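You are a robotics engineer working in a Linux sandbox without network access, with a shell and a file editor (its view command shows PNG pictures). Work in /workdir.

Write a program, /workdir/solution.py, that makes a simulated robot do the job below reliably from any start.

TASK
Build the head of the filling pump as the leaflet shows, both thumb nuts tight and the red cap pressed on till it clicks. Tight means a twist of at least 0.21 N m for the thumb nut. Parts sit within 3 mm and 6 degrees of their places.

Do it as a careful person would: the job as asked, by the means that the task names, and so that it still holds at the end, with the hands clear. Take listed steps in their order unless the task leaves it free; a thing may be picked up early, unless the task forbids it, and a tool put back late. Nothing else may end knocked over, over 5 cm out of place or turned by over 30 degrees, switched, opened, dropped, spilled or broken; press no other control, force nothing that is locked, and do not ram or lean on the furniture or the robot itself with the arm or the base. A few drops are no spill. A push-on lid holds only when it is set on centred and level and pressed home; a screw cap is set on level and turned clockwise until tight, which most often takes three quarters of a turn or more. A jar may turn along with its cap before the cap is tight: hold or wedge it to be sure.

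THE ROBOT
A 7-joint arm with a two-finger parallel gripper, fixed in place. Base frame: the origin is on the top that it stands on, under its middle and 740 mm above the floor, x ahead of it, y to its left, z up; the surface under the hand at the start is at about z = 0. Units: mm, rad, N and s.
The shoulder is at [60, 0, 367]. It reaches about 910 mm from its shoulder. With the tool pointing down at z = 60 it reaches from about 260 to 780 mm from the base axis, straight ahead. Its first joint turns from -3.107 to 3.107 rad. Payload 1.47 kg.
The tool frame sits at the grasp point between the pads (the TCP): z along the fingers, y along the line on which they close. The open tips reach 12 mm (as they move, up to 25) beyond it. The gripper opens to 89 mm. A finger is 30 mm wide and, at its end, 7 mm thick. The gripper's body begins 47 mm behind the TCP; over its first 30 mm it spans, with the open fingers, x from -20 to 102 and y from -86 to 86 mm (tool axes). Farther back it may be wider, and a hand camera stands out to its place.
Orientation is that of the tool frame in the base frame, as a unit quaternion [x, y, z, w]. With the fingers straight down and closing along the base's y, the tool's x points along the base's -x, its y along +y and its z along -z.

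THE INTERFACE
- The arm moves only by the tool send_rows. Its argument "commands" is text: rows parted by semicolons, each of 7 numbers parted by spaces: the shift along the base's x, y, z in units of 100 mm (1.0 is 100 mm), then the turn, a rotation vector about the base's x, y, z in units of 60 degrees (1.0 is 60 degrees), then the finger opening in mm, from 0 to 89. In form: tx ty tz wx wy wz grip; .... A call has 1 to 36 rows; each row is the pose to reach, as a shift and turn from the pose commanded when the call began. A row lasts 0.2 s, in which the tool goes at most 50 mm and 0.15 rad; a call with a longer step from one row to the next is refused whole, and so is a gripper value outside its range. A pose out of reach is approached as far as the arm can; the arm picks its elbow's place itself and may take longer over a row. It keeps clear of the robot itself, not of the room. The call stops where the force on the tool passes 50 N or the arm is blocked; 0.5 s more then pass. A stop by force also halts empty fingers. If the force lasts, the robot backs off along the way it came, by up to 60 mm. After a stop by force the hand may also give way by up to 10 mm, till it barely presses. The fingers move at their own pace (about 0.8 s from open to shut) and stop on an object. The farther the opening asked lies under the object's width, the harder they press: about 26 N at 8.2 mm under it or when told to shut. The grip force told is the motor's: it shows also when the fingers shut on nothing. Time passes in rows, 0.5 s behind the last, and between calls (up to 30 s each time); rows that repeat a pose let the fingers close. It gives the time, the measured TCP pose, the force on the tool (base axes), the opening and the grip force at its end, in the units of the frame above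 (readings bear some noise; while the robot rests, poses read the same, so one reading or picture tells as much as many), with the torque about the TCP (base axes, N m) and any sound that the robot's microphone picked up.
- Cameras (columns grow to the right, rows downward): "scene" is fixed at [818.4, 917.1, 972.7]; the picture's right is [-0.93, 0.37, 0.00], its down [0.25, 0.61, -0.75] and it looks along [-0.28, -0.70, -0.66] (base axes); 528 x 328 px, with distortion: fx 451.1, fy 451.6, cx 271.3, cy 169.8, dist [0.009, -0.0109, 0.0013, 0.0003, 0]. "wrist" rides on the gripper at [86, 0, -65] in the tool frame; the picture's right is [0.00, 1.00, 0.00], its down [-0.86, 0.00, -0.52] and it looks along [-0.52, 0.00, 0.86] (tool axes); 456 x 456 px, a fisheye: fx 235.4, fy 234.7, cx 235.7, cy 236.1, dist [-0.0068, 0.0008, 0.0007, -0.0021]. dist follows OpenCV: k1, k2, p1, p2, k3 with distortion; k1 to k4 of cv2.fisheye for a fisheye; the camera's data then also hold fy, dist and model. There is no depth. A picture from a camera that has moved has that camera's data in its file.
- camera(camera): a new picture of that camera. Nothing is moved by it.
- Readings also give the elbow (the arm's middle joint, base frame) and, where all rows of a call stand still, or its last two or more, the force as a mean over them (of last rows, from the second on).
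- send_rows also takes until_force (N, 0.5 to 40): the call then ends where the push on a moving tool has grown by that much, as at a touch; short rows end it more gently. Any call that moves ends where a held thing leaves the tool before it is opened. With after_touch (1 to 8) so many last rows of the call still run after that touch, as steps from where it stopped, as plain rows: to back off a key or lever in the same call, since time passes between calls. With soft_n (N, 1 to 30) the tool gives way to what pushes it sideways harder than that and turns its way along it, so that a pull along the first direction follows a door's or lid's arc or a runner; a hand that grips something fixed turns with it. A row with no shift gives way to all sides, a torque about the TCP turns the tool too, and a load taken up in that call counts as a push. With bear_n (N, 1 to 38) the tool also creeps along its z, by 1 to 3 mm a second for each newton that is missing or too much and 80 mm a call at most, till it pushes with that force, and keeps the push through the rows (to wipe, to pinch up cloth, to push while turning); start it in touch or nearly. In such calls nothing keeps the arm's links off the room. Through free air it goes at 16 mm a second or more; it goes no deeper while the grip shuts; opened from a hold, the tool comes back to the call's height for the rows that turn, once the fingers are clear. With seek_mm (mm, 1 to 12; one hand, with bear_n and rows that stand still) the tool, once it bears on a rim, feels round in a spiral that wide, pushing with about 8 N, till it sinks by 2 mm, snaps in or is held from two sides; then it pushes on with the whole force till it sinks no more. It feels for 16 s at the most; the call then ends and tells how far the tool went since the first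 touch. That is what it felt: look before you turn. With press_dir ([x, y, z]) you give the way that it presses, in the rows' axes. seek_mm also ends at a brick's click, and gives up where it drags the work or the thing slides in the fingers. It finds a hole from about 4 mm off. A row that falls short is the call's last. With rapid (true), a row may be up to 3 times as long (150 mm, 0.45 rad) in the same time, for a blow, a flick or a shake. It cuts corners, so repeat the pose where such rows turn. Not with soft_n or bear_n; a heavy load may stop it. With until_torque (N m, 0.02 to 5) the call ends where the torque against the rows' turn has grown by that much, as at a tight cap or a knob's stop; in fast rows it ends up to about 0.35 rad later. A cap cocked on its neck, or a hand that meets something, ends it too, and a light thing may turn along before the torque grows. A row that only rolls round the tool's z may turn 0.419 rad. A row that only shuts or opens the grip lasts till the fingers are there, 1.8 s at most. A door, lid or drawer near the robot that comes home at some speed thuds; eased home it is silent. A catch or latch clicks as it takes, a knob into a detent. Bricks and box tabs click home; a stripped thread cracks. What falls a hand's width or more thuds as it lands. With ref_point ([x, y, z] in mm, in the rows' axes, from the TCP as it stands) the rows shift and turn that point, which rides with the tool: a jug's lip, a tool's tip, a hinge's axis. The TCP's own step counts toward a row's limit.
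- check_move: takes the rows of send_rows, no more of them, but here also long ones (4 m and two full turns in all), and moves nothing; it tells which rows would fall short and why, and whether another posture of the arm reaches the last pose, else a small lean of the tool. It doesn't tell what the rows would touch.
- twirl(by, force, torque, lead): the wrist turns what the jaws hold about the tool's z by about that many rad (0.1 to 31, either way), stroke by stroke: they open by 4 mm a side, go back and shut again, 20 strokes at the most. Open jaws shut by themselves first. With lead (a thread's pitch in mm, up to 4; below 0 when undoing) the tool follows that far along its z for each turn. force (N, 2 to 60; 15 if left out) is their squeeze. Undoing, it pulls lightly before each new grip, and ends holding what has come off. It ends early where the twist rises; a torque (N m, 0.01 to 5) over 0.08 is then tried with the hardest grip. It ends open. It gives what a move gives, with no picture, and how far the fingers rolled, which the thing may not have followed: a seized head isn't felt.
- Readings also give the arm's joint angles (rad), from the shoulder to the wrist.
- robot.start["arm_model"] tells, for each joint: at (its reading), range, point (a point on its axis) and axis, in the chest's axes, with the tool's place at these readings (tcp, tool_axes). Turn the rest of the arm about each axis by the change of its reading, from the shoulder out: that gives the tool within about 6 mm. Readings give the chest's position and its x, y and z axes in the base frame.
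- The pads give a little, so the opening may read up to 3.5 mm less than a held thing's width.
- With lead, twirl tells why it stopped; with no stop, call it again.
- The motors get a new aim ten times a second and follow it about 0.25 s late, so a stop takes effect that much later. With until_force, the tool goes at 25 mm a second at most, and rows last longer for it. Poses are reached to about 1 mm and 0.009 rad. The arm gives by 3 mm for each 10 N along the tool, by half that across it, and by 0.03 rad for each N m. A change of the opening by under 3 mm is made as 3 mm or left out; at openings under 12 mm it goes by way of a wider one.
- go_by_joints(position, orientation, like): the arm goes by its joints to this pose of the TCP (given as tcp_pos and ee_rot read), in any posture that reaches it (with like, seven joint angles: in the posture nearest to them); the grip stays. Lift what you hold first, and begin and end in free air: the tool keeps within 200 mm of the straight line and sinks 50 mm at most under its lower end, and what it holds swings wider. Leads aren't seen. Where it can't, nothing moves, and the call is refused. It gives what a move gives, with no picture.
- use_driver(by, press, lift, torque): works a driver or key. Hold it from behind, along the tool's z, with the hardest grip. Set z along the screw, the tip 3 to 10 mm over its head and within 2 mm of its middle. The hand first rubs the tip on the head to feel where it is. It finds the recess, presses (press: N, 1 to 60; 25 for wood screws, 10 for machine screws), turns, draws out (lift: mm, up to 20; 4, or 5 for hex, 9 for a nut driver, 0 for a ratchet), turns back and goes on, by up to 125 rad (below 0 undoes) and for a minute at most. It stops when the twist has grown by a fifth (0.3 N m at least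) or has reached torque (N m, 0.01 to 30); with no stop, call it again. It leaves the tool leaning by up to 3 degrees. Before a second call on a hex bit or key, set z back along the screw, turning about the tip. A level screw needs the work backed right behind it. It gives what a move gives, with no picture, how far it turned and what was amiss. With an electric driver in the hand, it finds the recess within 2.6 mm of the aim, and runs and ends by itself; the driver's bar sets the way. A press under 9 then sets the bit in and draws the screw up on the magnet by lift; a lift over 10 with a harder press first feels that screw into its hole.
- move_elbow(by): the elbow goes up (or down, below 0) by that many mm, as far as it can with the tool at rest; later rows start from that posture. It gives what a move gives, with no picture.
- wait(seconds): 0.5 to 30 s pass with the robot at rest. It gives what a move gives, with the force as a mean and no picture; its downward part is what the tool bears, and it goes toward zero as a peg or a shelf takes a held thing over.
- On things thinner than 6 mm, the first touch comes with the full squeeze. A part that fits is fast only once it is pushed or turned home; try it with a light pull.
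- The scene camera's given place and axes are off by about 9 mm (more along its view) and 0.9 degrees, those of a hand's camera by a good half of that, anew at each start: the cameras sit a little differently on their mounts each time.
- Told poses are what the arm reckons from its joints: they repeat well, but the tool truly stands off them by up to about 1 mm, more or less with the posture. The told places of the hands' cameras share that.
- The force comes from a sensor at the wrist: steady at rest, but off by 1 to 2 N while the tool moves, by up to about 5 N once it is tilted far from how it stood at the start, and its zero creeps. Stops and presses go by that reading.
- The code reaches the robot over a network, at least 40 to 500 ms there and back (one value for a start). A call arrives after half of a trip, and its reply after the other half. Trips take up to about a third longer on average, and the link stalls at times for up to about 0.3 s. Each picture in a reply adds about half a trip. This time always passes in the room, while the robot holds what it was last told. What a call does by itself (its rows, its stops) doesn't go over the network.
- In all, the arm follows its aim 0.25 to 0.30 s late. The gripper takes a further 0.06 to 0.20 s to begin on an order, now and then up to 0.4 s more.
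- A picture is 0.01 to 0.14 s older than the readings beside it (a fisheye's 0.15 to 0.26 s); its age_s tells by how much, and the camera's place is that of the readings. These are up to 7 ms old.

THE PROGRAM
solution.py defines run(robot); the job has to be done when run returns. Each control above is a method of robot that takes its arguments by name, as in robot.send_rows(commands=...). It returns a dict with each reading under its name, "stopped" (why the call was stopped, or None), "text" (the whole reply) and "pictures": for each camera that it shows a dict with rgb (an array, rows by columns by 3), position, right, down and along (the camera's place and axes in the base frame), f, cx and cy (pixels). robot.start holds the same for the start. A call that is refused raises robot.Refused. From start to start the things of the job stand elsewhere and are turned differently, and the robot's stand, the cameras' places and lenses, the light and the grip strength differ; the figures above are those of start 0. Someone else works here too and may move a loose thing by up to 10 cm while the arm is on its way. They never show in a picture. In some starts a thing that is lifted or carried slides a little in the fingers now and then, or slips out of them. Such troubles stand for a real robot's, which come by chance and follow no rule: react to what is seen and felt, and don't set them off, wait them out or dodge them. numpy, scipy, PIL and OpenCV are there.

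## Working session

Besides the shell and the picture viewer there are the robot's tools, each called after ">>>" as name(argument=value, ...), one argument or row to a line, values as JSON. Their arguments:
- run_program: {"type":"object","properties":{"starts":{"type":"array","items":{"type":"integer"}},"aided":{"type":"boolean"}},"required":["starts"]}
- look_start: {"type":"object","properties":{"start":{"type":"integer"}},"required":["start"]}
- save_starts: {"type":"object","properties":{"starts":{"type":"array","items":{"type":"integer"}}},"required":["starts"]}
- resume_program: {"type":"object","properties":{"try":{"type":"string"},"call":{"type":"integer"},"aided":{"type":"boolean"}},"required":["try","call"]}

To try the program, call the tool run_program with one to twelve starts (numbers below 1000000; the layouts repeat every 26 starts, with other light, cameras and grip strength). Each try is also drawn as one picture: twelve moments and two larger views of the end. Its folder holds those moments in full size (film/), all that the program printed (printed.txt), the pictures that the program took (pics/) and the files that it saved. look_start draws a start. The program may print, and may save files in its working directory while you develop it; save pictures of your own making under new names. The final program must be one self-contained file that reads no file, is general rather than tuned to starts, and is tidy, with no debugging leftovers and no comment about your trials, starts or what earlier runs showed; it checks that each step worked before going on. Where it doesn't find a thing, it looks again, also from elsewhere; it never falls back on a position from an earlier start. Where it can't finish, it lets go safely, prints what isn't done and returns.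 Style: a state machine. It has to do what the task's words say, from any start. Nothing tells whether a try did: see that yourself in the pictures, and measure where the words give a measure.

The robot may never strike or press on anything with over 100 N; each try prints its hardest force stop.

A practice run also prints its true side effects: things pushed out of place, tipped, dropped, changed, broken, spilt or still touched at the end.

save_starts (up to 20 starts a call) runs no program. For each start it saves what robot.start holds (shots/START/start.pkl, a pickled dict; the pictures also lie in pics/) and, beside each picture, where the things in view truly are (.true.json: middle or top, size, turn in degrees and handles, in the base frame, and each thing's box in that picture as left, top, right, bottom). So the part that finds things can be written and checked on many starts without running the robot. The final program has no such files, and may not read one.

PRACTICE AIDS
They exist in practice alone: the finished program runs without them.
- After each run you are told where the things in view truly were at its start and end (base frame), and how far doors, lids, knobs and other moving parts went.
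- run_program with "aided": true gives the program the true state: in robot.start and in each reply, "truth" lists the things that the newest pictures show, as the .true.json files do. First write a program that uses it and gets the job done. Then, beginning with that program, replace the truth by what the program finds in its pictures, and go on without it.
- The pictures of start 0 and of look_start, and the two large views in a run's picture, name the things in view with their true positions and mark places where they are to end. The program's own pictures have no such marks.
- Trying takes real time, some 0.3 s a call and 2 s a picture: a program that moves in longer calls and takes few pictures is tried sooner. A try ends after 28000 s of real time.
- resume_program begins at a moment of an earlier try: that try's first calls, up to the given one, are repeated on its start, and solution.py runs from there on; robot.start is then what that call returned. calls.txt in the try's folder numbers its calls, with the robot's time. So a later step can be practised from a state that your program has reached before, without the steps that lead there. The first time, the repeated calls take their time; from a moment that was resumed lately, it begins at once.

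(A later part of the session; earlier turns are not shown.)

>>> run_program(
  starts=[200,201,202,203,204,205,206,207,208,209,210,211],
  aided=true,
)

```text
start 200: the program ran to its end; ended at 1299 s after 551 calls; force stops 0; side effects: none; picture: runs/035_start200/film.png
truly, at the start (base frame, mm): roller pin middle [37.0, 402.0, 26.0], turned -39.0 degrees; pump roller middle [322.0, 383.0, 11.0], turned 179.0 degrees; roller pin middle [68.0, 377.0, 26.0], turned -39.0 degrees; pump roller middle [232.0, 335.0, 11.0], turned 73.0 degrees; roller pin middle [99.0, 352.0, 26.0], turned -39.0 degrees; pump roller middle [10.0, 282.0, 11.0], turned -99.0 degrees; rotor star middle [4.0, 548.0, 9.0], turned 67.0 degrees; curved track middle [390.0, -16.0, 29.0], turned -56.0 degrees; tube guide middle [196.0, 528.0, 21.0], turned -76.0 degrees; pump cover middle [506.0, 123.0, 10.0], turned -23.0 degrees; thumb nut middle [707.0, -21.0, 8.0], turned 122.0 degrees; thumb nut middle [638.0, 32.0, 8.0], turned -93.0 degrees; shaft cap middle [615.0, -134.0, 10.0], turned -52.0 degrees; leaflet middle [540.0, 388.0, 133.0], turned -45.0 degrees
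truly, at the end (base frame, mm): pump roller middle [312.0, 209.0, 97.0], turned 86.0 degrees; roller pin middle [311.0, 209.0, 97.0], turned -165.0 degrees; pump roller middle [280.0, 241.0, 97.0], turned 58.0 degrees; roller pin middle [279.0, 241.0, 97.0], turned -28.0 degrees; pump roller middle [268.0, 198.0, 97.0], turned -174.0 degrees; rotor star middle [281.0, 211.0, 117.0], turned -45.0 degrees; curved track middle [302.0, 232.0, 99.0], turned -45.0 degrees; tube guide middle [241.0, 171.0, 91.0], turned -45.0 degrees; pump cover middle [287.0, 217.0, 138.0], turned 135.0 degrees; thumb nut middle [333.0, 169.0, 142.0], turned 131.0 degrees; thumb nut middle [240.0, 262.0, 142.0], turned -61.0 degrees; shaft cap middle [286.0, 216.0, 146.0], turned 6.0 degrees; leaflet middle [540.0, 388.0, 133.0], turned -45.0 degrees; pin block middle [68.0, 377.0, 8.0], turned -39.0 degrees
551 1299 The pump head is built. | real 1868 cpu 126 | setbacks 7

start 201: the program ran to its end; ended at 1232 s after 485 calls; force stops 0; side effects: none; picture: runs/035_start201/film.png
truly, at the start (base frame, mm): roller pin middle [275.0, 298.0, 26.0], turned -59.0 degrees; pump roller middle [420.0, -121.0, 11.0], turned 38.0 degrees; roller pin middle [295.0, 264.0, 26.0], turned -59.0 degrees; pump roller middle [255.0, -26.0, 11.0], turned 132.0 degrees; roller pin middle [316.0, 229.0, 26.0], turned -59.0 degrees; pump roller middle [181.0, 394.0, 11.0], turned 171.0 degrees; rotor star middle [119.0, 360.0, 9.0], turned 141.0 degrees; curved track middle [538.0, -196.0, 29.0], turned -40.0 degrees; tube guide middle [233.0, 129.0, 21.0], turned -159.0 degrees; pump cover middle [670.0, -86.0, 10.0], turned -39.0 degrees; thumb nut middle [492.0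, -50.0, 8.0], turned 91.0 degrees; thumb nut middle [741.0, -277.0, 8.0], turned 55.0 degrees; shaft cap middle [620.0, -325.0, 10.0], turned -58.0 degrees
truly, at the end (base frame, mm): pump roller middle [453.0, 67.0, 97.0], turned 53.0 degrees; roller pin middle [421.0, 99.0, 97.0], turned 53.0 degrees; pump roller middle [410.0, 56.0, 97.0], turned 42.0 degrees; roller pin middle [453.0, 68.0, 97.0], turned -120.0 degrees; pump roller middle [420.0, 99.0, 97.0], turned -145.0 degrees; rotor star middle [435.0, 73.0, 117.0], turned 75.0 degrees; curved track middle [444.0, 90.0, 99.0], turned -45.0 degrees; tube guide middle [383.0, 30.0, 91.0], turned 135.0 degrees; pump cover middle [428.0, 75.0, 138.0], turned -45.0 degrees; thumb nut middle [474.0, 28.0, 142.0], turned 78.0 degrees; thumb nut middle [381.0, 121.0, 142.0], turned 56.0 degrees; shaft cap middle [428.0, 74.0, 146.0], turned 14.0 degrees; leaflet middle [608.0, 296.0, 133.0], turned -49.0 degrees; pin block middle [296.0, 263.0, 8.0], turned -59.0 degrees
485 1232 The pump head is built. | real 1829 cpu 118 | setbacks 2

start 202: the program ran to its end; ended at 2599 s after 1013 calls; force stops 0; side effects: none; picture: runs/035_start202/film.png
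truly, at the start (base frame, mm): roller pin middle [311.0, 304.0, 26.0], turned -83.0 degrees; pump roller middle [507.0, 247.0, 11.0], turned 44.0 degrees; roller pin middle [316.0, 264.0, 26.0], turned -83.0 degrees; pump roller middle [390.0, 432.0, 11.0], turned -107.0 degrees; roller pin middle [321.0, 224.0, 26.0], turned -83.0 degrees; pump roller middle [245.0, 360.0, 11.0], turned -50.0 degrees; rotor star middle [321.0, 532.0, 9.0], turned -62.0 degrees; curved track middle [242.0, -129.0, 29.0], turned -76.0 degrees; tube guide middle [424.0, 180.0, 21.0], turned -152.0 degrees; pump cover middle [425.0, -198.0, 10.0], turned 75.0 degrees; thumb nut middle [385.0, -420.0, 8.0], turned -85.0 degrees; thumb nut middle [542.0, -347.0, 8.0], turned 25.0 degrees; shaft cap middle [462.0, -338.0, 10.0], turned 11.0 degrees; leaflet middle [644.0, 50.0, 133.0], turned -90.0 degrees
truly, at the end (base frame, mm): roller pin middle [368.0, 72.0, 97.0], turned -146.0 degrees; pump roller middle [367.0, 72.0, 97.0], turned 154.0 degrees; roller pin middle [367.0, 28.0, 97.0], turned 76.0 degrees; pump roller middle [367.0, 28.0, 97.0], turned 121.0 degrees; pump roller middle [330.0, 50.0, 97.0], turned -94.0 degrees; rotor star middle [358.0, 56.0, 117.0], turned 149.0 degrees; curved track middle [378.0, 49.0, 99.0], turned 90.0 degrees; tube guide middle [291.0, 50.0, 91.0], turned 90.0 degrees; pump cover middle [356.0, 50.0, 138.0], turned 90.0 degrees; thumb nut middle [355.0, 116.0, 142.0], turned -58.0 degrees; thumb nut middle [355.0, -16.0, 142.0], turned 28.0 degrees; shaft cap middle [355.0, 50.0, 146.0], turned 59.0 degrees; leaflet middle [653.0, 50.0, 133.0], turned -89.0 degrees; pin block middle [316.0, 264.0, 8.0], turned -83.0 degrees
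1013 2599 The pump head is built. | real 3466 cpu 597 | setbacks 15

start 203: the program ran to its end; ended at 1867 s after 776 calls; force stops 0; side effects: none; picture: runs/035_start203/film.png
truly, at the start (base frame, mm): roller pin middle [609.0, 109.0, 26.0], turned -127.0 degrees; pump roller middle [644.0, 57.0, 11.0], turned 135.0 degrees; roller pin middle [585.0, 77.0, 26.0], turned -127.0 degrees; pump roller middle [424.0, 124.0, 11.0], turned -60.0 degrees; roller pin middle [561.0, 45.0, 26.0], turned -127.0 degrees; pump roller middle [620.0, 8.0, 11.0], turned -179.0 degrees; rotor star middle [534.0, -76.0, 9.0], turned 104.0 degrees; curved track middle [136.0, -161.0, 29.0], turned -112.0 degrees; tube guide middle [503.0, 207.0, 21.0], turned -139.0 degrees; pump cover middle [280.0, -235.0, 10.0], turned 55.0 degrees; thumb nut middle [223.0, 34.0, 8.0], turned -47.0 degrees; thumb nut middle [119.0, -345.0, 8.0], turned -158.0 degrees; shaft cap middle [32.0, -373.0, 10.0], turned -146.0 degrees
truly, at the end (base frame, mm): pump roller middle [374.0, -21.0, 97.0], turned -90.0 degrees; roller pin middle [386.0, -64.0, 97.0], turned 102.0 degrees; pump roller middle [418.0, -32.0, 97.0], turned -74.0 degrees; roller pin middle [418.0, -32.0, 97.0], turned -120.0 degrees; pump roller middle [386.0, -65.0, 97.0], turned 145.0 degrees; rotor star middle [399.0, -37.0, 117.0], turned 106.0 degrees; curved track middle [409.0, -55.0, 99.0], turned 45.0 degrees; tube guide middle [347.0, 6.0, 91.0], turned 45.0 degrees; pump cover middle [393.0, -39.0, 138.0], turned -135.0 degrees; thumb nut middle [439.0, 8.0, 142.0], turned -106.0 degrees; thumb nut middle [346.0, -85.0, 142.0], turned -151.0 degrees; shaft cap middle [392.0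, -39.0, 146.0], turned -79.0 degrees; leaflet middle [588.0, -251.0, 133.0], turned -134.0 degrees; pin block middle [585.0, 76.0, 8.0], turned -127.0 degrees
776 1867 The pump head is built. | real 2692 cpu 361 | setbacks 11

start 204: the program ran to its end; ended at 1230 s after 544 calls; force stops 11, the hardest at 78 N; side effects: none; picture: runs/035_start204/film.png
truly, at the start (base frame, mm): roller pin middle [740.0, 139.0, 26.0], turned -135.0 degrees; pump roller middle [756.0, 71.0, 11.0], turned -158.0 degrees; roller pin middle [712.0, 111.0, 26.0], turned -135.0 degrees; pump roller middle [667.0, -4.0, 11.0], turned -62.0 degrees; roller pin middle [684.0, 83.0, 26.0], turned -135.0 degrees; pump roller middle [651.0, 298.0, 11.0], turned -111.0 degrees; rotor star middle [696.0, 215.0, 9.0], turned 70.0 degrees; curved track middle [308.0, -28.0, 29.0], turned -124.0 degrees; tube guide middle [613.0, 174.0, 21.0], turned 159.0 degrees; pump cover middle [414.0, -192.0, 10.0], turned -120.0 degrees; thumb nut middle [305.0, -428.0, 8.0], turned -18.0 degrees; thumb nut middle [274.0, -275.0, 8.0], turned 120.0 degrees; shaft cap middle [461.0, -325.0, 10.0], turned -66.0 degrees
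truly, at the end (base frame, mm): pump roller middle [524.0, 4.0, 97.0], turned -81.0 degrees; pump roller middle [492.0, -29.0, 97.0], turned 178.0 degrees; pump roller middle [480.0, 15.0, 97.0], turned -6.0 degrees; rotor star middle [505.0, -1.0, 117.0], turned 105.0 degrees; curved track middle [515.0, -19.0, 99.0], turned -135.0 degrees; tube guide middle [454.0, 42.0, 91.0], turned 45.0 degrees; pump cover middle [500.0, -4.0, 138.0], turned -135.0 degrees; thumb nut middle [452.0, -50.0, 142.0], turned 16.0 degrees; thumb nut middle [545.0, 43.0, 142.0], turned 135.0 degrees; shaft cap middle [499.0, -3.0, 146.0], turned -32.0 degrees; leaflet middle [730.0, -190.0, 133.0], turned -137.0 degrees; pin block middle [712.0, 111.0, 8.0], turned -135.0 degrees
544 1230 The pump head is built. | real 1734 cpu 120 | setbacks 16

start 205: the program ran to its end; ended at 1915 s after 823 calls; force stops 0; side effects: none; picture: runs/035_start205/film.png
truly, at the start (base frame, mm): roller pin middle [351.0, 328.0, 26.0], turned -42.0 degrees; pump roller middle [80.0, 494.0, 11.0], turned 72.0 degrees; roller pin middle [380.0, 301.0, 26.0], turned -42.0 degrees; pump roller middle [450.0, 19.0, 11.0], turned -54.0 degrees; roller pin middle [410.0, 274.0, 26.0], turned -42.0 degrees; pump roller middle [216.0, 253.0, 11.0], turned 146.0 degrees; rotor star middle [90.0, 373.0, 9.0], turned -2.0 degrees; curved track middle [484.0, -155.0, 29.0], turned -77.0 degrees; tube guide middle [365.0, 527.0, 21.0], turned -65.0 degrees; pump cover middle [596.0, -16.0, 10.0], turned -30.0 degrees; thumb nut middle [372.0, -39.0, 8.0], turned 84.0 degrees; thumb nut middle [724.0, -222.0, 8.0], turned 97.0 degrees; shaft cap middle [766.0, -157.0, 10.0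], turned -53.0 degrees; leaflet middle [618.0, 292.0, 133.0], turned -42.0 degrees
truly, at the end (base frame, mm): curved track middle [372.0, 161.0, 99.0], turned 135.0 degrees; pump cover middle [441.0, 271.0, 25.0], turned -47.0 degrees; thumb nut middle [372.0, -39.0, 8.0], turned 84.0 degrees; shaft cap middle [766.0, -157.0, 10.0], turned -53.0 degrees
823 1915 Not done, still to be fitted: cover, thumb nut, thumb nut, red cap | real 2758 cpu 652 | setbacks 10

start 206: the program ran to its end; ended at 1248 s after 577 calls; force stops 0; side effects: none; picture: runs/035_start206/film.png
truly, at the start (base frame, mm): roller pin middle [360.0, 232.0, 26.0], turned -116.0 degrees; pump roller middle [257.0, 306.0, 11.0], turned 175.0 degrees; roller pin middle [342.0, 196.0, 26.0], turned -116.0 degrees; pump roller middle [532.0, 291.0, 11.0], turned 45.0 degrees; roller pin middle [324.0, 160.0, 26.0], turned -116.0 degrees; pump roller middle [427.0, 103.0, 11.0], turned -129.0 degrees; rotor star middle [439.0, 343.0, 9.0], turned -137.0 degrees; curved track middle [177.0, -253.0, 29.0], turned -90.0 degrees; tube guide middle [188.0, 75.0, 21.0], turned -62.0 degrees; pump cover middle [412.0, -334.0, 10.0], turned -105.0 degrees; thumb nut middle [309.0, -514.0, 8.0], turned 177.0 degrees; thumb nut middle [586.0, -426.0, 8.0], turned -44.0 degrees; shaft cap middle [337.0, -469.0, 10.0], turned 173.0 degrees; leaflet middle [647.0, 11.0, 133.0], turned -92.0 degrees
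truly, at the end (base frame, mm): pump roller middle [329.0, -51.0, 97.0], turned 85.0 degrees; pump roller middle [368.0, -73.0, 97.0], turned -61.0 degrees; pump roller middle [368.0, -27.0, 97.0], turned -99.0 degrees; rotor star middle [349.0, -50.0, 117.0], turned -90.0 degrees; curved track middle [378.0, -50.0, 99.0], turned -90.0 degrees; tube guide middle [291.0, -51.0, 91.0], turned -90.0 degrees; pump cover middle [355.0, -50.0, 138.0], turned -90.0 degrees; thumb nut middle [355.0, -116.0, 142.0], turned -179.0 degrees; thumb nut middle [355.0, 16.0, 142.0], turned -30.0 degrees; shaft cap middle [355.0, -50.0, 146.0], turned -148.0 degrees; leaflet middle [647.0, 11.0, 133.0], turned -92.0 degrees; pin block middle [342.0, 196.0, 8.0], turned -116.0 degrees
577 1248 The pump head is built. | real 1815 cpu 126 | setbacks 6

start 207: the program ran to its end; ended at 1732 s after 760 calls; force stops 0; side effects: pump nut on the floor; picture: runs/035_start207/film.png
truly, at the start (base frame, mm): roller pin middle [673.0, 59.0, 26.0], turned -99.0 degrees; pump roller middle [429.0, 73.0, 11.0], turned -179.0 degrees; roller pin middle [667.0, 20.0, 26.0], turned -99.0 degrees; pump roller middle [768.0, 119.0, 11.0], turned 30.0 degrees; roller pin middle [661.0, -20.0, 26.0], turned -99.0 degrees; pump roller middle [709.0, 369.0, 11.0], turned 6.0 degrees; rotor star middle [401.0, 208.0, 9.0], turned -10.0 degrees; curved track middle [305.0, -111.0, 29.0], turned 68.0 degrees; tube guide middle [595.0, 303.0, 21.0], turned 49.0 degrees; pump cover middle [376.0, -245.0, 10.0], turned -137.0 degrees; thumb nut middle [126.0, -342.0, 8.0], turned 86.0 degrees; thumb nut middle [169.0, -207.0, 8.0], turned -114.0 degrees; shaft cap middle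 [281.0, -385.0, 10.0], turned 8.0 degrees
truly, at the end (base frame, mm): pump roller middle [523.0, 3.0, 97.0], turned 76.0 degrees; pump roller middle [481.0, 15.0, 97.0], turned -54.0 degrees; rotor star middle [497.0, -10.0, 117.0], turned -15.0 degrees; curved track middle [514.0, -20.0, 99.0], turned -135.0 degrees; tube guide middle [453.0, 42.0, 91.0], turned -136.0 degrees; pump cover middle [499.0, -5.0, 138.0], turned 45.0 degrees; thumb nut middle [545.0, 43.0, 142.0], turned 69.0 degrees; shaft cap middle [281.0, -385.0, 10.0], turned 8.0 degrees; pin block middle [667.0, 19.0, 8.0], turned -99.0 degrees; leaflet middle [695.0, -240.0, 133.0], turned -135.0 degrees
760 1732 Not done, still to be fitted: thumb nut, red cap | real 2437 cpu 351 | setbacks 8

start 208: the program ran to its end; ended at 1791 s after 716 calls; force stops 0; side effects: none; picture: runs/035_start208/film.png
truly, at the start (base frame, mm): roller pin middle [639.0, 125.0, 26.0], turned -137.0 degrees; pump roller middle [570.0, -76.0, 11.0], turned 112.0 degrees; roller pin middle [610.0, 98.0, 26.0], turned -137.0 degrees; pump roller middle [539.0, 162.0, 11.0], turned 110.0 degrees; roller pin middle [581.0, 71.0, 26.0], turned -137.0 degrees; pump roller middle [556.0, -15.0, 11.0], turned 116.0 degrees; rotor star middle [750.0, 127.0, 9.0], turned -67.0 degrees; curved track middle [104.0, -412.0, 29.0], turned 148.0 degrees; tube guide middle [546.0, 346.0, 21.0], turned -102.0 degrees; pump cover middle [216.0, -177.0, 10.0], turned -123.0 degrees; thumb nut middle [364.0, -270.0, 8.0], turned -100.0 degrees; shaft cap middle [375.0, -431.0, 10.0], turned -14.0 degrees
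truly, at the end (base frame, mm): pump roller middle [421.0, -29.0, 97.0], turned -112.0 degrees; roller pin middle [421.0, -29.0, 97.0], turned 105.0 degrees; pump roller middle [410.0, 15.0, 97.0], turned -131.0 degrees; roller pin middle [453.0, 3.0, 97.0], turned -135.0 degrees; pump roller middle [453.0, 4.0, 97.0], turned -168.0 degrees; rotor star middle [423.0, 1.0, 117.0], turned -136.0 degrees; curved track middle [444.0, -19.0, 99.0], turned -135.0 degrees; tube guide middle [382.0, 42.0, 91.0], turned -135.0 degrees; pump cover middle [428.0, -3.0, 138.0], turned 45.0 degrees; thumb nut middle [474.0, 43.0, 142.0], turned -84.0 degrees; thumb nut middle [381.0, -50.0, 142.0], turned -176.0 degrees; shaft cap middle [428.0, -3.0, 146.0], turned 32.0 degrees; pin block middle [610.0, 97.0, 8.0], turned -138.0 degrees; leaflet middle [709.0, -136.0, 133.0], turned -135.0 degrees
716 1791 The pump head is built. | real 2442 cpu 323 | setbacks 8

start 209: the program ran to its end; ended at 1133 s after 439 calls; force stops 0; side effects: none; picture: runs/035_start209/film.png
truly, at the start (base frame, mm): roller pin middle [525.0, 98.0, 26.0], turned -165.0 degrees; pump roller middle [691.0, 171.0, 11.0], turned 49.0 degrees; roller pin middle [486.0, 87.0, 26.0], turned -165.0 degrees; pump roller middle [674.0, 19.0, 11.0], turned -67.0 degrees; roller pin middle [448.0, 77.0, 26.0], turned -165.0 degrees; pump roller middle [762.0, 38.0, 11.0], turned -67.0 degrees; rotor star middle [827.0, 84.0, 9.0], turned -151.0 degrees; curved track middle [164.0, -284.0, 29.0], turned -131.0 degrees; tube guide middle [552.0, -89.0, 21.0], turned 62.0 degrees; pump cover middle [266.0, -349.0, 10.0], turned -134.0 degrees; thumb nut middle [168.0, -98.0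, 8.0], turned 136.0 degrees; thumb nut middle [16.0, -230.0, 8.0], turned 39.0 degrees; shaft cap middle [74.0, -420.0, 10.0], turned -114.0 degrees; pin block middle [486.0, 87.0, 8.0], turned -165.0 degrees
truly, at the end (base frame, mm): roller pin middle [418.0, -103.0, 97.0], turned -169.0 degrees; pump roller middle [386.0, -135.0, 97.0], turned -86.0 degrees; pump roller middle [374.0, -91.0, 97.0], turned 67.0 degrees; roller pin middle [386.0, -135.0, 97.0], turned 92.0 degrees; pump roller middle [418.0, -102.0, 97.0], turned -37.0 degrees; rotor star middle [387.0, -105.0, 117.0], turned -133.0 degrees; curved track middle [409.0, -125.0, 99.0], turned -135.0 degrees; tube guide middle [348.0, -64.0, 91.0], turned 45.0 degrees; pump cover middle [394.0, -110.0, 138.0], turned -135.0 degrees; thumb nut middle [439.0, -63.0, 142.0], turned 179.0 degrees; thumb nut middle [346.0, -156.0, 142.0], turned -34.0 degrees; shaft cap middle [392.0, -110.0, 146.0], turned -46.0 degrees; leaflet middle [600.0, -308.0, 133.0], turned -137.0 degrees; pin block middle [487.0, 86.0, 8.0], turned -166.0 degrees
439 1133 The pump head is built. | real 1598 cpu 108 | setbacks 2

start 210: the program ran to its end; ended at 1757 s after 674 calls; force stops 0; side effects: none; picture: runs/035_start210/film.png
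truly, at the start (base frame, mm): roller pin middle [541.0, 81.0, 26.0], turned -131.0 degrees; pump roller middle [436.0, -154.0, 11.0], turned 51.0 degrees; roller pin middle [515.0, 50.0, 26.0], turned -131.0 degrees; pump roller middle [467.0, 85.0, 11.0], turned -129.0 degrees; roller pin middle [489.0, 20.0, 26.0], turned -131.0 degrees; pump roller middle [631.0, 111.0, 11.0], turned 101.0 degrees; rotor star middle [706.0, 68.0, 9.0], turned 81.0 degrees; curved track middle [178.0, -210.0, 29.0], turned -132.0 degrees; tube guide middle [683.0, 227.0, 21.0], turned 130.0 degrees; pump cover middle [244.0, -308.0, 10.0], turned -133.0 degrees; thumb nut middle [-2.0, -161.0, 8.0], turned -142.0 degrees; thumb nut middle [362.0, -213.0, 8.0], turned -25.0 degrees; shaft cap middle [187.0, -437.0, 10.0], turned 4.0 degrees; leaflet middle [507.0, -304.0, 133.0], turned -136.0 degrees
truly, at the end (base frame, mm): pump roller middle [351.0, -100.0, 97.0], turned -9.0 degrees; roller pin middle [350.0, -100.0, 97.0], turned 104.0 degrees; pump roller middle [338.0, -56.0, 97.0], turned -102.0 degrees; roller pin middle [382.0, -67.0, 97.0], turned -120.0 degrees; pump roller middle [383.0, -67.0, 97.0], turned 96.0 degrees; rotor star middle [364.0, -73.0, 117.0], turned 105.0 degrees; curved track middle [374.0, -91.0, 99.0], turned -135.0 degrees; tube guide middle [311.0, -29.0, 91.0], turned -135.0 degrees; pump cover middle [357.0, -74.0, 138.0], turned -135.0 degrees; thumb nut middle [404.0, -27.0, 142.0], turned -37.0 degrees; thumb nut middle [310.0, -121.0, 142.0], turned 8.0 degrees; shaft cap middle [357.0, -74.0, 146.0], turned -167.0 degrees; leaflet middle [507.0, -304.0, 133.0], turned -136.0 degrees; pin block middle [515.0, 51.0, 8.0], turned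 -130.0 degrees
674 1757 The pump head is built. | real 2282 cpu 205 | setbacks 11

start 211: the program ran to its end; ended at 1491 s after 651 calls; force stops 0; side effects: none; picture: runs/035_start211/film.png
truly, at the start (base frame, mm): roller pin middle [431.0, 608.0, 26.0], turned -105.0 degrees; pump roller middle [535.0, 682.0, 11.0], turned 102.0 degrees; roller pin middle [421.0, 570.0, 26.0], turned -105.0 degrees; pump roller middle [472.0, 299.0, 11.0], turned -155.0 degrees; roller pin middle [411.0, 531.0, 26.0], turned -105.0 degrees; pump roller middle [246.0, 347.0, 11.0], turned 114.0 degrees; rotor star middle [243.0, 686.0, 9.0], turned -87.0 degrees; curved track middle [168.0, 307.0, 29.0], turned -81.0 degrees; tube guide middle [460.0, 728.0, 21.0], turned -40.0 degrees; pump cover middle [550.0, 53.0, 10.0], turned -14.0 degrees; thumb nut middle [205.0, -138.0, 8.0], turned -2.0 degrees; thumb nut middle [373.0, -131.0, 8.0], turned 0.0 degrees; shaft cap middle [298.0, 53.0, 10.0], turned -160.0 degrees; leaflet middle [633.0, 390.0, 133.0], turned -97.0 degrees; pin block middle [421.0, 570.0, 8.0], turned -105.0 degrees
truly, at the end (base frame, mm): roller pin middle [368.0, 373.0, 97.0], turned -124.0 degrees; pump roller middle [330.0, 350.0, 97.0], turned 28.0 degrees; roller pin middle [368.0, 327.0, 97.0], turned 134.0 degrees; pump roller middle [368.0, 327.0, 97.0], turned 145.0 degrees; pump roller middle [368.0, 373.0, 97.0], turned 8.0 degrees; rotor star middle [349.0, 350.0, 117.0], turned -90.0 degrees; curved track middle [378.0, 350.0, 99.0], turned -90.0 degrees; tube guide middle [292.0, 350.0, 91.0], turned -90.0 degrees; pump cover middle [354.0, 350.0, 138.0], turned -90.0 degrees; thumb nut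 middle [355.0, 416.0, 142.0], turned 110.0 degrees; thumb nut middle [355.0, 284.0, 142.0], turned 74.0 degrees; shaft cap middle [355.0, 350.0, 146.0], turned -178.0 degrees; leaflet middle [633.0, 390.0, 133.0], turned -97.0 degrees; pin block middle [421.0, 569.0, 8.0], turned -105.0 degrees
651 1491 The pump head is built. | real 2159 cpu 193 | setbacks 9
```

```bash
cd /workdir; grep -c CRASH runs/035*/trace.txt; for s in 204 205 207; do echo "=== $s"; grep -E "DROP|Setback|CRASH|REFUSED|add |== drag|limit|cost|False" runs/035_start$s/trace.txt | cut -c1-170; done
```

```text
runs/035_start200/trace.txt:0
runs/035_start201/trace.txt:0
runs/035_start202/trace.txt:0
runs/035_start203/trace.txt:0
runs/035_start204/trace.txt:0
runs/035_start205/trace.txt:0
runs/035_start206/trace.txt:0
runs/035_start207/trace.txt:0
runs/035_start208/trace.txt:0
runs/035_start209/trace.txt:0
runs/035_start210/trace.txt:0
runs/035_start211/trace.txt:0
=== 204
  4    8    go_by_joints  [424.6 -82.6 158.5] F [0.8 2.3 1.0] T [0.030 -0.050 0.030] gap 88.8 0.0 the force on the tool passed its limit at 78 N (the readings   
  4    8 Setback: the arm stopped on its way the force on the tool passed its limit at 78 N (the readings are from after the stop); the commanded pose is now the measured
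  5    9    go_by_joints  [421.3 -79.5 158.0] F [1.2 2.0 0.7] T [0.060 0.010 0.030] gap 88.8 0.3 the force on the tool passed its limit at 56 N (the readings   
  5    9 Setback: the arm stopped on its way the force on the tool passed its limit at 56 N (the readings are from after the stop); the commanded pose is now the measured
  6   10    go_by_joints  [417.9 -75.5 157.6] F [0.4 1.7 0.9] T [0.050 -0.070 0.030] gap 88.8 0.3 the force on the tool passed its limit at 63 N (the readings   
  6   10 Setback: the arm stopped on its way the force on the tool passed its limit at 63 N (the readings are from after the stop); the commanded pose is now the measured
  7   11    go_by_joints  [415.9 -72.0 157.3] F [0.7 1.8 0.9] T [0.000 -0.040 0.040] gap 88.8 0.1 the force on the tool passed its limit at 56 N (the readings   
  7   11 Setback: the arm stopped on its way the force on the tool passed its limit at 56 N (the readings are from after the stop); the commanded pose is now the measured
  8   13    go_by_joints  [415.3 -69.6 156.5] F [0.8 2.3 0.5] T [-0.050 -0.020 0.050] gap 88.8 0.0 the force on the tool passed its limit at 54 N (the readings   
  8   13 Setback: the arm stopped on its way the force on the tool passed its limit at 54 N (the readings are from after the stop); the commanded pose is now the measured
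  9   14    go_by_joints  [414.2 -66.7 155.6] F [1.6 2.2 0.2] T [-0.050 0.000 0.040] gap 88.8 0.5 the force on the tool passed its limit at 62 N (the readings   
  9   14 Setback: the arm stopped on its way the force on the tool passed its limit at 62 N (the readings are from after the stop); the commanded pose is now the measured
 10   15    go_by_joints  [414.0 -64.9 155.1] F [1.6 1.5 -0.4] T [-0.060 -0.040 0.010] gap 88.8 0.2 the force on the tool passed its limit at 51 N (the readings   
 10   15 Setback: the arm stopped on its way the force on the tool passed its limit at 51 N (the readings are from after the stop); the commanded pose is now the measured
 11   16    go_by_joints  [414.2 -63.8 153.9] F [0.4 1.0 -0.4] T [-0.040 -0.020 0.020] gap 88.8 0.1 the force on the tool passed its limit at 51 N (the readings   
 11   16 Setback: the arm stopped on its way the force on the tool passed its limit at 51 N (the readings are from after the stop); the commanded pose is now the measured
 12   18    go_by_joints  [414.9 -64.0 154.3] F [2.0 0.8 -1.0] T [-0.040 0.000 -0.010] gap 88.8 0.0 the force on the tool passed its limit at 50 N (the readings   
 12   18 Setback: the arm stopped on its way the force on the tool passed its limit at 50 N (the readings are from after the stop); the commanded pose is now the measured
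 13   19    go_by_joints  [415.8 -67.2 153.4] F [2.9 0.4 -0.5] T [0.000 -0.030 -0.040] gap 88.8 0.0 the force on the tool passed its limit at 53 N (the readings   
 13   19 Setback: the arm stopped on its way the force on the tool passed its limit at 53 N (the readings are from after the stop); the commanded pose is now the measured
 14   20    go_by_joints  [416.3 -70.2 153.3] F [4.8 -1.8 -3.0] T [-0.080 0.040 -0.180] gap 88.8 0.6 the force on the tool passed its limit at 50 N (the readings   
 14   20 Setback: the arm stopped on its way the force on the tool passed its limit at 50 N (the readings are from after the stop); the commanded pose is now the measured
 36   51    add red cap [461 -324 10] zaxis [0.0 0.0 1.0] b 0.64
 36   51    add curved track [309 -28 29] zaxis [0.0 0.0 1.0] b 0.63
 36   51    add pin block [712 111 8] zaxis [0.0 0.0 1.0] b 0.52
 36   51    add roller [667 -4 11] zaxis [0.0 0.0 1.0] b 0.48
 36   51    add roller [756 71 11] zaxis [0.0 0.0 1.0] b 0.47
 36   51    add rotor star [684 213 9] zaxis [0.0 0.0 1.0] b 0.44
 36   51    add roller [651 298 11] zaxis [0.0 0.0 1.0] b 0.42
 36   51    add thumb nut [274 -273 8] zaxis [0.0 0.0 1.0] b 0.41
 36   51    add cover [413 -191 10] zaxis [0.0 0.0 1.0] b 0.39
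 36   51    add tube guide [613 174 21] zaxis [0.0 0.0 1.0] b 0.36
 46   95    add thumb nut [304 -428 8] zaxis [-0.0 0.0 1.0] b 0.49
 46   95    roller pin [683.5 82.6 26.0] cost 0.88 tilt 0 tips [0.0 0.0 20.0] w 10 ways 1 1 q [0.13 0.75 -0.00 1.50 0.00 0.89 -0.13]
 59  126    DROP roller pin carry [683 82 161]
 65  134 Setback: the roller pin slipped out
 74  149    add roller pin [683 83 26] zaxis [0.0 0.0 1.0] b 0.08
 74  149    roller pin [683.4 83.4 26.0] cost 0.88 tilt 0 tips [0.0 0.0 20.0] w 10 ways 1 1 q [0.14 0.75 -0.01 1.50 0.01 0.89 -0.13]
 96  193    roller pin [739.6 139.0 26.0] cost 0.85 tilt 0 tips [0.0 0.0 20.0] w 10 ways 1 1 q [0.20 1.02 -0.00 1.02 0.00 1.10 -0.06]
120  232    roller pin [711.5 110.5 26.0] cost 0.78 tilt 0 tips [0.0 0.0 20.0] w 10 ways 1 1 q [0.17 0.87 -0.01 1.30 0.01 0.98 -0.09]
169  305    roller [651.0 298.2 11.0] cost 0.98 tilt 0 tips [-0.0 6.0 4.5] w 26 ways 1 1 q [0.47 0.93 -0.01 1.25 0.01 0.97 -0.06]
194  346    roller [755.8 70.7 11.0] cost 0.93 tilt 0 tips [-0.0 6.0 4.5] w 26 ways 1 1 q [0.09 1.12 0.01 0.90 -0.01 1.13 0.37]
207  367    DROP roller carry [734 51 119]
213  375 Setback: the roller slipped out
222  390    add roller [737 78 11] zaxis [0.0 -0.0 1.0] b 0.67
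222  390    roller [667.4 -2.8 11.0] cost 0.93 tilt 0 tips [-0.0 6.0 4.5] w 26 ways 1 1 q [-0.00 0.73 -0.00 1.59 0.00 0.82 -0.01]
246  432    roller [736.9 78.3 11.0] cost 0.88 tilt 0 tips [-0.0 6.0 4.5] w 26 ways 1 1 q [0.12 1.00 -0.01 1.10 0.01 1.03 0.88]
273  473    rotor star [694.7 214.8 9.0] cost 1.70 tilt 10 tips [-0.0 -13.8 8.6] w 24 ways 1 1 q [0.38 0.84 -0.03 1.44 -0.13 0.74 0.79]
295  508    curved track [308.7 -27.6 29.0] cost 1.21 tilt 0 tips [0.0 49.0 37.0] w 16 ways 1 1 q [-0.12 -0.31 -0.04 2.93 -0.02 0.52 -1.11]
321  550    tube guide [612.8 174.1 21.0] cost 0.95 tilt 0 tips [0.0 0.0 23.0] w 70 ways 1 1 q [0.30 0.61 0.01 1.77 -0.01 0.76 -0.89]
359  604    cover [413.4 -190.9 10.0] cost 0.95 tilt 0 tips [0.0 41.0 8.0] w 12 ways 1 1 q [-0.49 0.28 -0.01 2.35 0.00 0.52 0.03]
372  624    DROP cover carry [416 -193 160]
378  633 Setback: the cover slipped out
387  646    add cover [417 -195 10] zaxis [0.0 0.0 1.0] b 0.47
387  646    cover [417.3 -195.2 10.0] cost 0.90 tilt 0 tips [0.0 41.0 8.0] w 12 ways 1 1 q [-0.50 0.09 0.00 2.63 -0.00 0.43 -0.01]
411  698    thumb nut [274.1 -273.4 8.0] cost 1.47 tilt 0 tips [-0.0 6.0 4.0] w 28.5 ways 1 1 q [-0.97 0.07 0.07 2.67 -0.01 0.40 -0.11]
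444  898    thumb nut [304.0 -428.3 7.9] cost 1.50 tilt 0 tips [-0.0 6.0 4.0] w 28.5 ways 1 1 q [-1.04 0.42 -0.01 2.13 0.01 0.59 0.01]
480 1104    red cap [461.1 -324.1 10.0] cost 1.60 tilt 0 tips [0.0 0.0 4.5] w 22 ways 1 1 q [-0.68 0.46 0.01 2.06 -0.00 0.62 0.11]
494 1128    DROP red cap insert [499 -2 165]
500 1136 Setback: the red cap slipped out
509 1152    add red cap [498 -3 148] zaxis [0.0 -0.0 1.0] b 0.62
509 1152    red cap [498.1 -3.2 147.6] cost 1.53 tilt 0 tips [-0.0 6.0 2.0] w 22 ways 1 1 q [0.78 -0.01 -0.80 2.25 -0.01 0.90 0.77]
542 1226 Setback: the cap took a second push
=== 205
 21   31    add roller [450 20 11] zaxis [0.0 0.0 1.0] b 0.61
 21   31    add curved track [484 -155 29] zaxis [0.0 0.0 1.0] b 0.59
 21   31    add pin block [380 301 8] zaxis [0.0 0.0 1.0] b 0.52
 21   31    add roller [217 253 11] zaxis [0.0 0.0 1.0] b 0.46
 21   31    add rotor star [90 373 9] zaxis [0.0 0.0 1.0] b 0.46
 21   31    add thumb nut [373 -39 8] zaxis [0.0 0.0 1.0] b 0.44
 21   31    add red cap [765 -156 10] zaxis [0.0 0.0 1.0] b 0.40
 21   31    add cover [595 -15 10] zaxis [0.0 0.0 1.0] b 0.36
 36   87    add tube guide [366 527 21] zaxis [-0.0 -0.0 1.0] b 0.43
 45  123    add roller [81 494 11] zaxis [0.0 0.0 1.0] b 0.71
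153  352    add thumb nut [725 -221 8] zaxis [0.0 0.0 1.0] b 0.46
153  352    roller pin [350.4 327.4 26.0] cost 0.91 tilt 0 tips [0.0 0.0 20.0] w 10 ways 1 1 q [0.81 0.22 0.03 2.37 -0.01 0.55 -0.25]
177  404    roller pin [380.6 301.1 26.0] cost 0.82 tilt 0 tips [0.0 0.0 20.0] w 10 ways 1 1 q [0.72 0.23 0.04 2.36 -0.02 0.56 -0.86]
199  444    roller pin [410.5 274.4 26.0] cost 0.81 tilt 0 tips [0.0 0.0 20.0] w 10 ways 1 1 q [0.69 0.24 -0.02 2.34 0.01 0.56 0.60]
222  482    roller [80.8 493.6 11.0] cost 0.96 tilt 0 tips [-0.0 6.0 4.5] w 26 ways 1 1 q [1.53 0.42 -0.00 2.12 0.00 0.59 -0.04]
234  504    DROP roller carry [81 495 183]
240  512 Setback: the roller slipped out
249  526    add roller [93 493 11] zaxis [0.0 0.0 1.0] b 0.68
249  526    roller [92.7 493.4 11.0] cost 0.96 tilt 0 tips [-0.0 6.0 4.5] w 26 ways 1 1 q [1.49 0.43 0.02 2.12 -0.01 0.59 -0.06]
274  572    roller [216.7 253.1 11.0] cost 0.88 tilt 0 tips [-0.0 6.0 4.5] w 26 ways 1 1 q [1.10 -0.07 -0.07 2.85 -0.01 0.37 -0.54]
300  616    roller [450.5 19.9 11.0] cost 1.01 tilt 0 tips [-0.0 6.0 4.5] w 26 ways 1 1 q [0.09 0.17 -0.04 2.52 0.02 0.45 0.55]
312  636    DROP roller carry [456 21 130]
318  644 Setback: the roller slipped out
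330  660    add roller [453 13 11] zaxis [0.0 0.0 1.0] b 0.63
330  660    roller [453.3 13.3 11.0] cost 1.00 tilt 0 tips [-0.0 6.0 4.5] w 26 ways 1 1 q [0.06 0.18 -0.02 2.51 0.01 0.45 0.28]
351  702    rotor star [84.9 382.8 9.0] cost 1.75 tilt 10 tips [-0.0 -13.8 8.6] w 24 ways 1 1 q [1.21 0.12 0.27 2.61 0.36 0.36 -1.45]
357  713    follow rotor star False [85 384 9] [0.0 0.0 0.0] s 0.01
358  717 Setback: the rotor star has gone
377  757    add rotor star [64 323 9] zaxis [-0.0 0.0 1.0] b 0.65
377  757    rotor star [53.1 323.5 9.0] cost 1.99 tilt 10 tips [-0.0 -13.8 8.6] w 24 ways 1 1 q [1.86 -0.05 -0.27 2.83 0.47 0.29 -1.42]
401  807    curved track [484.0 -155.0 29.0] cost 1.17 tilt 0 tips [0.0 49.0 37.0] w 16 ways 1 1 q [-0.38 0.28 0.06 2.22 -0.03 0.64 -2.08]
411  825    DROP curved track grasp [461 -160 76]
418  834 Setback: the curved track slipped out
436  883    add curved track [542 -156 34] zaxis [0.9 0.5 0.0] b 0.29
436  883    curved track [542.1 -156.0 34.3] cost 8.77 tilt 70 tips [-59.7 4.0 34.1] w 24 ways 2 1 q [-0.98 0.95 0.13 1.45 0.92 1.54 -1.34]
440  908 Setback: things are not where they were
440  908    curved track [539.4 -151.9 34.3] cost 8.77 tilt 70 tips [-59.7 4.0 34.1] w 24 ways 2 1 q [-1.02 0.93 0.17 1.50 0.90 1.51 -1.34]
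460  948 Setback: the curved track had to be set aside
469  961    add curved track [106 393 29] zaxis [0.0 -0.0 1.0] b 0.65
469  961    curved track [105.9 392.6 29.0] cost 1.11 tilt 0 tips [0.0 49.0 37.0] w 16 ways 1 1 q [1.47 0.04 -0.08 2.56 0.01 0.54 0.43]
491 1019    tube guide [365.5 527.4 21.0] cost 1.13 tilt 0 tips [0.0 0.0 23.0] w 70 ways 1 1 q [1.00 0.70 0.05 1.61 -0.04 0.83 -2.51]
506 1046    DROP tube guide insert [312 100 111]
512 1054 Setback: the tube guide slipped out
522 1068    add tube guide [312 100 91] zaxis [0.0 0.0 1.0] b 0.39
522 1068    tube guide [312.3 99.7 91.0] cost 1.14 tilt 0 tips [0.0 0.0 23.0] w 70 ways 1 1 q [0.40 -0.51 -0.02 2.89 -0.02 0.76 -0.40]
544 1117    cover [596.0 -16.3 10.0] cost 0.97 tilt 0 tips [0.0 41.0 8.0] w 12 ways 1 1 q [0.01 0.56 0.03 1.88 -0.02 0.70 -1.01]
558 1139    DROP cover insert [358 144 171]
564 1148 Setback: the cover slipped out
630 1354    follow pin block False [380 301 8] [0.0 0.0 0.0] s 0.17
688 1537 Setback: the cover is nowhere to be seen
709 1599    add pin block [381 301 8] zaxis [-0.0 0.0 1.0] b 0.17
822 1909 Setback: the cover is nowhere to be seen
=== 207
 19   27    add curved track [306 -111 29] zaxis [0.0 0.0 1.0] b 0.65
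 19   27    add roller [430 71 11] zaxis [0.0 0.0 1.0] b 0.63
 19   27    add red cap [281 -386 10] zaxis [0.0 0.0 1.0] b 0.62
 19   27    add pin block [667 18 8] zaxis [0.0 0.0 1.0] b 0.52
 19   27    add thumb nut [125 -343 8] zaxis [0.0 0.0 1.0] b 0.50
 19   27    add rotor star [398 217 9] zaxis [0.0 0.0 1.0] b 0.47
 19   27    add thumb nut [169 -207 8] zaxis [0.0 0.0 1.0] b 0.44
 19   27    add roller [768 117 11] zaxis [0.0 0.0 1.0] b 0.43
 19   27    add roller [709 367 11] zaxis [0.0 0.0 1.0] b 0.37
 19   27    add tube guide [595 301 21] zaxis [0.0 0.0 1.0] b 0.34
 28   73    add cover [377 -246 10] zaxis [0.0 0.0 1.0] b 0.38
 28   73    roller pin [673.7 57.9 26.0] cost 0.88 tilt 0 tips [0.0 0.0 20.0] w 10 ways 1 1 q [0.10 0.71 -0.01 1.57 0.01 0.86 -0.01]
 52  132    roller pin [666.9 19.9 26.0] cost 0.85 tilt 0 tips [0.0 0.0 20.0] w 10 ways 1 1 q [0.04 0.68 -0.01 1.62 0.01 0.84 -0.08]
 62  150    DROP roller pin grasp [667 19 96]
 69  160 Setback: the roller pin slipped out
 80  178    add roller pin [672 37 21] zaxis [0.2 1.0 0.0] b 0.54
 80  178    roller pin [661.0 -20.4 26.0] cost 0.85 tilt 0 tips [0.0 0.0 20.0] w 10 ways 1 1 q [-0.03 0.66 -0.00 1.66 0.00 0.83 -0.13]
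102  222    roller pin [670.4 37.8 20.9] cost 4.93 tilt 10 tips [0.0 0.0 30.8] w 10 ways 1 1 q [0.15 0.75 -0.02 1.51 -0.19 0.95 -1.15]
116  256    DROP roller pin insert [524 3 120]
122  265 Setback: the roller pin slipped out
134  288    add roller pin [524 3 97] zaxis [0.0 0.0 1.0] b 0.18
134  288    roller pin [524.1 2.6 97.0] cost 0.75 tilt 0 tips [0.0 0.0 20.0] w 10 ways 1 1 q [-0.04 0.14 0.05 2.22 -0.01 0.78 -0.25]
154  327    roller [767.7 117.3 11.0] cost 1.28 tilt 0 tips [0.0 0.0 4.5] w 26 ways 1 1 q [0.16 1.22 0.01 0.71 -0.01 1.22 -0.09]
161  340    follow roller False [768 119 11] [0.0 0.0 0.0] s 0.02
162  344 Setback: the roller has gone
180  385    add roller [823 93 11] zaxis [0.0 0.0 1.0] b 0.70
180  385    roller [709.3 367.0 11.0] cost 1.33 tilt 10 tips [-0.0 5.8 7.1] w 26 ways 1 1 q [0.52 1.14 -0.00 0.89 0.00 0.93 -0.01]
204  429    roller [823.0 92.8 11.0] cost 2.32 tilt 20 tips [-0.0 8.6 7.1] w 26 ways 1 1 q [0.13 1.09 -0.01 1.06 -0.07 0.65 0.18]
215  446    DROP roller grasp [823 93 35]
222  457 Setback: the roller slipped out
231  476    add roller [823 92 11] zaxis [0.0 -0.0 1.0] b 0.70
231  476    roller [823.2 92.2 11.0] cost 2.32 tilt 20 tips [-0.0 8.6 7.1] w 26 ways 1 1 q [0.13 1.10 -0.00 1.05 -0.07 0.65 0.18]
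255  520    roller [430.4 71.3 11.0] cost 1.15 tilt 0 tips [-0.0 6.0 4.5] w 26 ways 1 1 q [0.11 0.12 0.09 2.60 -0.03 0.42 -2.10]
280  566    rotor star [409.0 215.3 9.0] cost 1.67 tilt 10 tips [-0.0 -13.8 8.6] w 24 ways 1 1 q [0.69 0.16 -0.13 2.61 -0.08 0.21 0.28]
304  604    curved track [305.7 -111.0 29.0] cost 1.77 tilt 0 tips [0.0 49.0 37.0] w 16 ways 1 1 q [-0.61 -0.46 0.24 3.03 0.19 0.56 1.40]
328  649    tube guide [595.5 301.4 21.0] cost 0.96 tilt 0 tips [0.0 0.0 23.0] w 70 ways 1 1 q [0.52 0.71 -0.01 1.59 0.01 0.84 1.22]
340  670    DROP tube guide carry [504 90 174]
346  678 Setback: the tube guide slipped out
367  733    add tube guide [545 159 21] zaxis [0.0 0.0 1.0] b 0.50
367  733    tube guide [545.4 159.4 21.0] cost 4.16 tilt 0 tips [28.0 0.0 16.0] w 18 ways 1 1 q [0.42 0.47 -0.07 2.00 0.05 0.67 2.24]
391  793    cover [376.9 -246.0 10.0] cost 0.96 tilt 0 tips [0.0 41.0 8.0] w 12 ways 1 1 q [-0.68 0.27 0.00 2.35 -0.00 0.51 0.14]
417  833    thumb nut [125.4 -342.5 8.0] cost 1.47 tilt 0 tips [-0.0 6.0 4.0] w 28.5 ways 1 1 q [-1.32 0.07 -0.06 2.67 0.01 0.40 -0.08]
430  856    DROP thumb nut carry [130 -347 152]
436  864 Setback: the thumb nut slipped out
486  964   REFUSED go_by_joints it found no way there; nothing moved from [-0.36 0.14 0.31 2.89 1.08 -0.31 2.78] to [-1.17 -0.42 1.10 2.95 0.90 0.18 3.00]
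565 1137    thumb nut [168.6 -207.4 8.0] cost 1.89 tilt 10 tips [-0.0 5.8 6.6] w 28.5 ways 1 1 q [-1.10 -0.22 0.06 2.95 -0.13 0.57 2.75]
622 1402 Setback: the thumb nut is nowhere to be seen
691 1564   REFUSED go_by_joints it found no way there; nothing moved from [-0.36 0.14 0.32 2.88 1.12 -0.30 2.74] to [-1.17 -0.43 1.10 2.95 0.89 0.19 3.00]
759 1721 Setback: the thumb nut is nowhere to be seen
```

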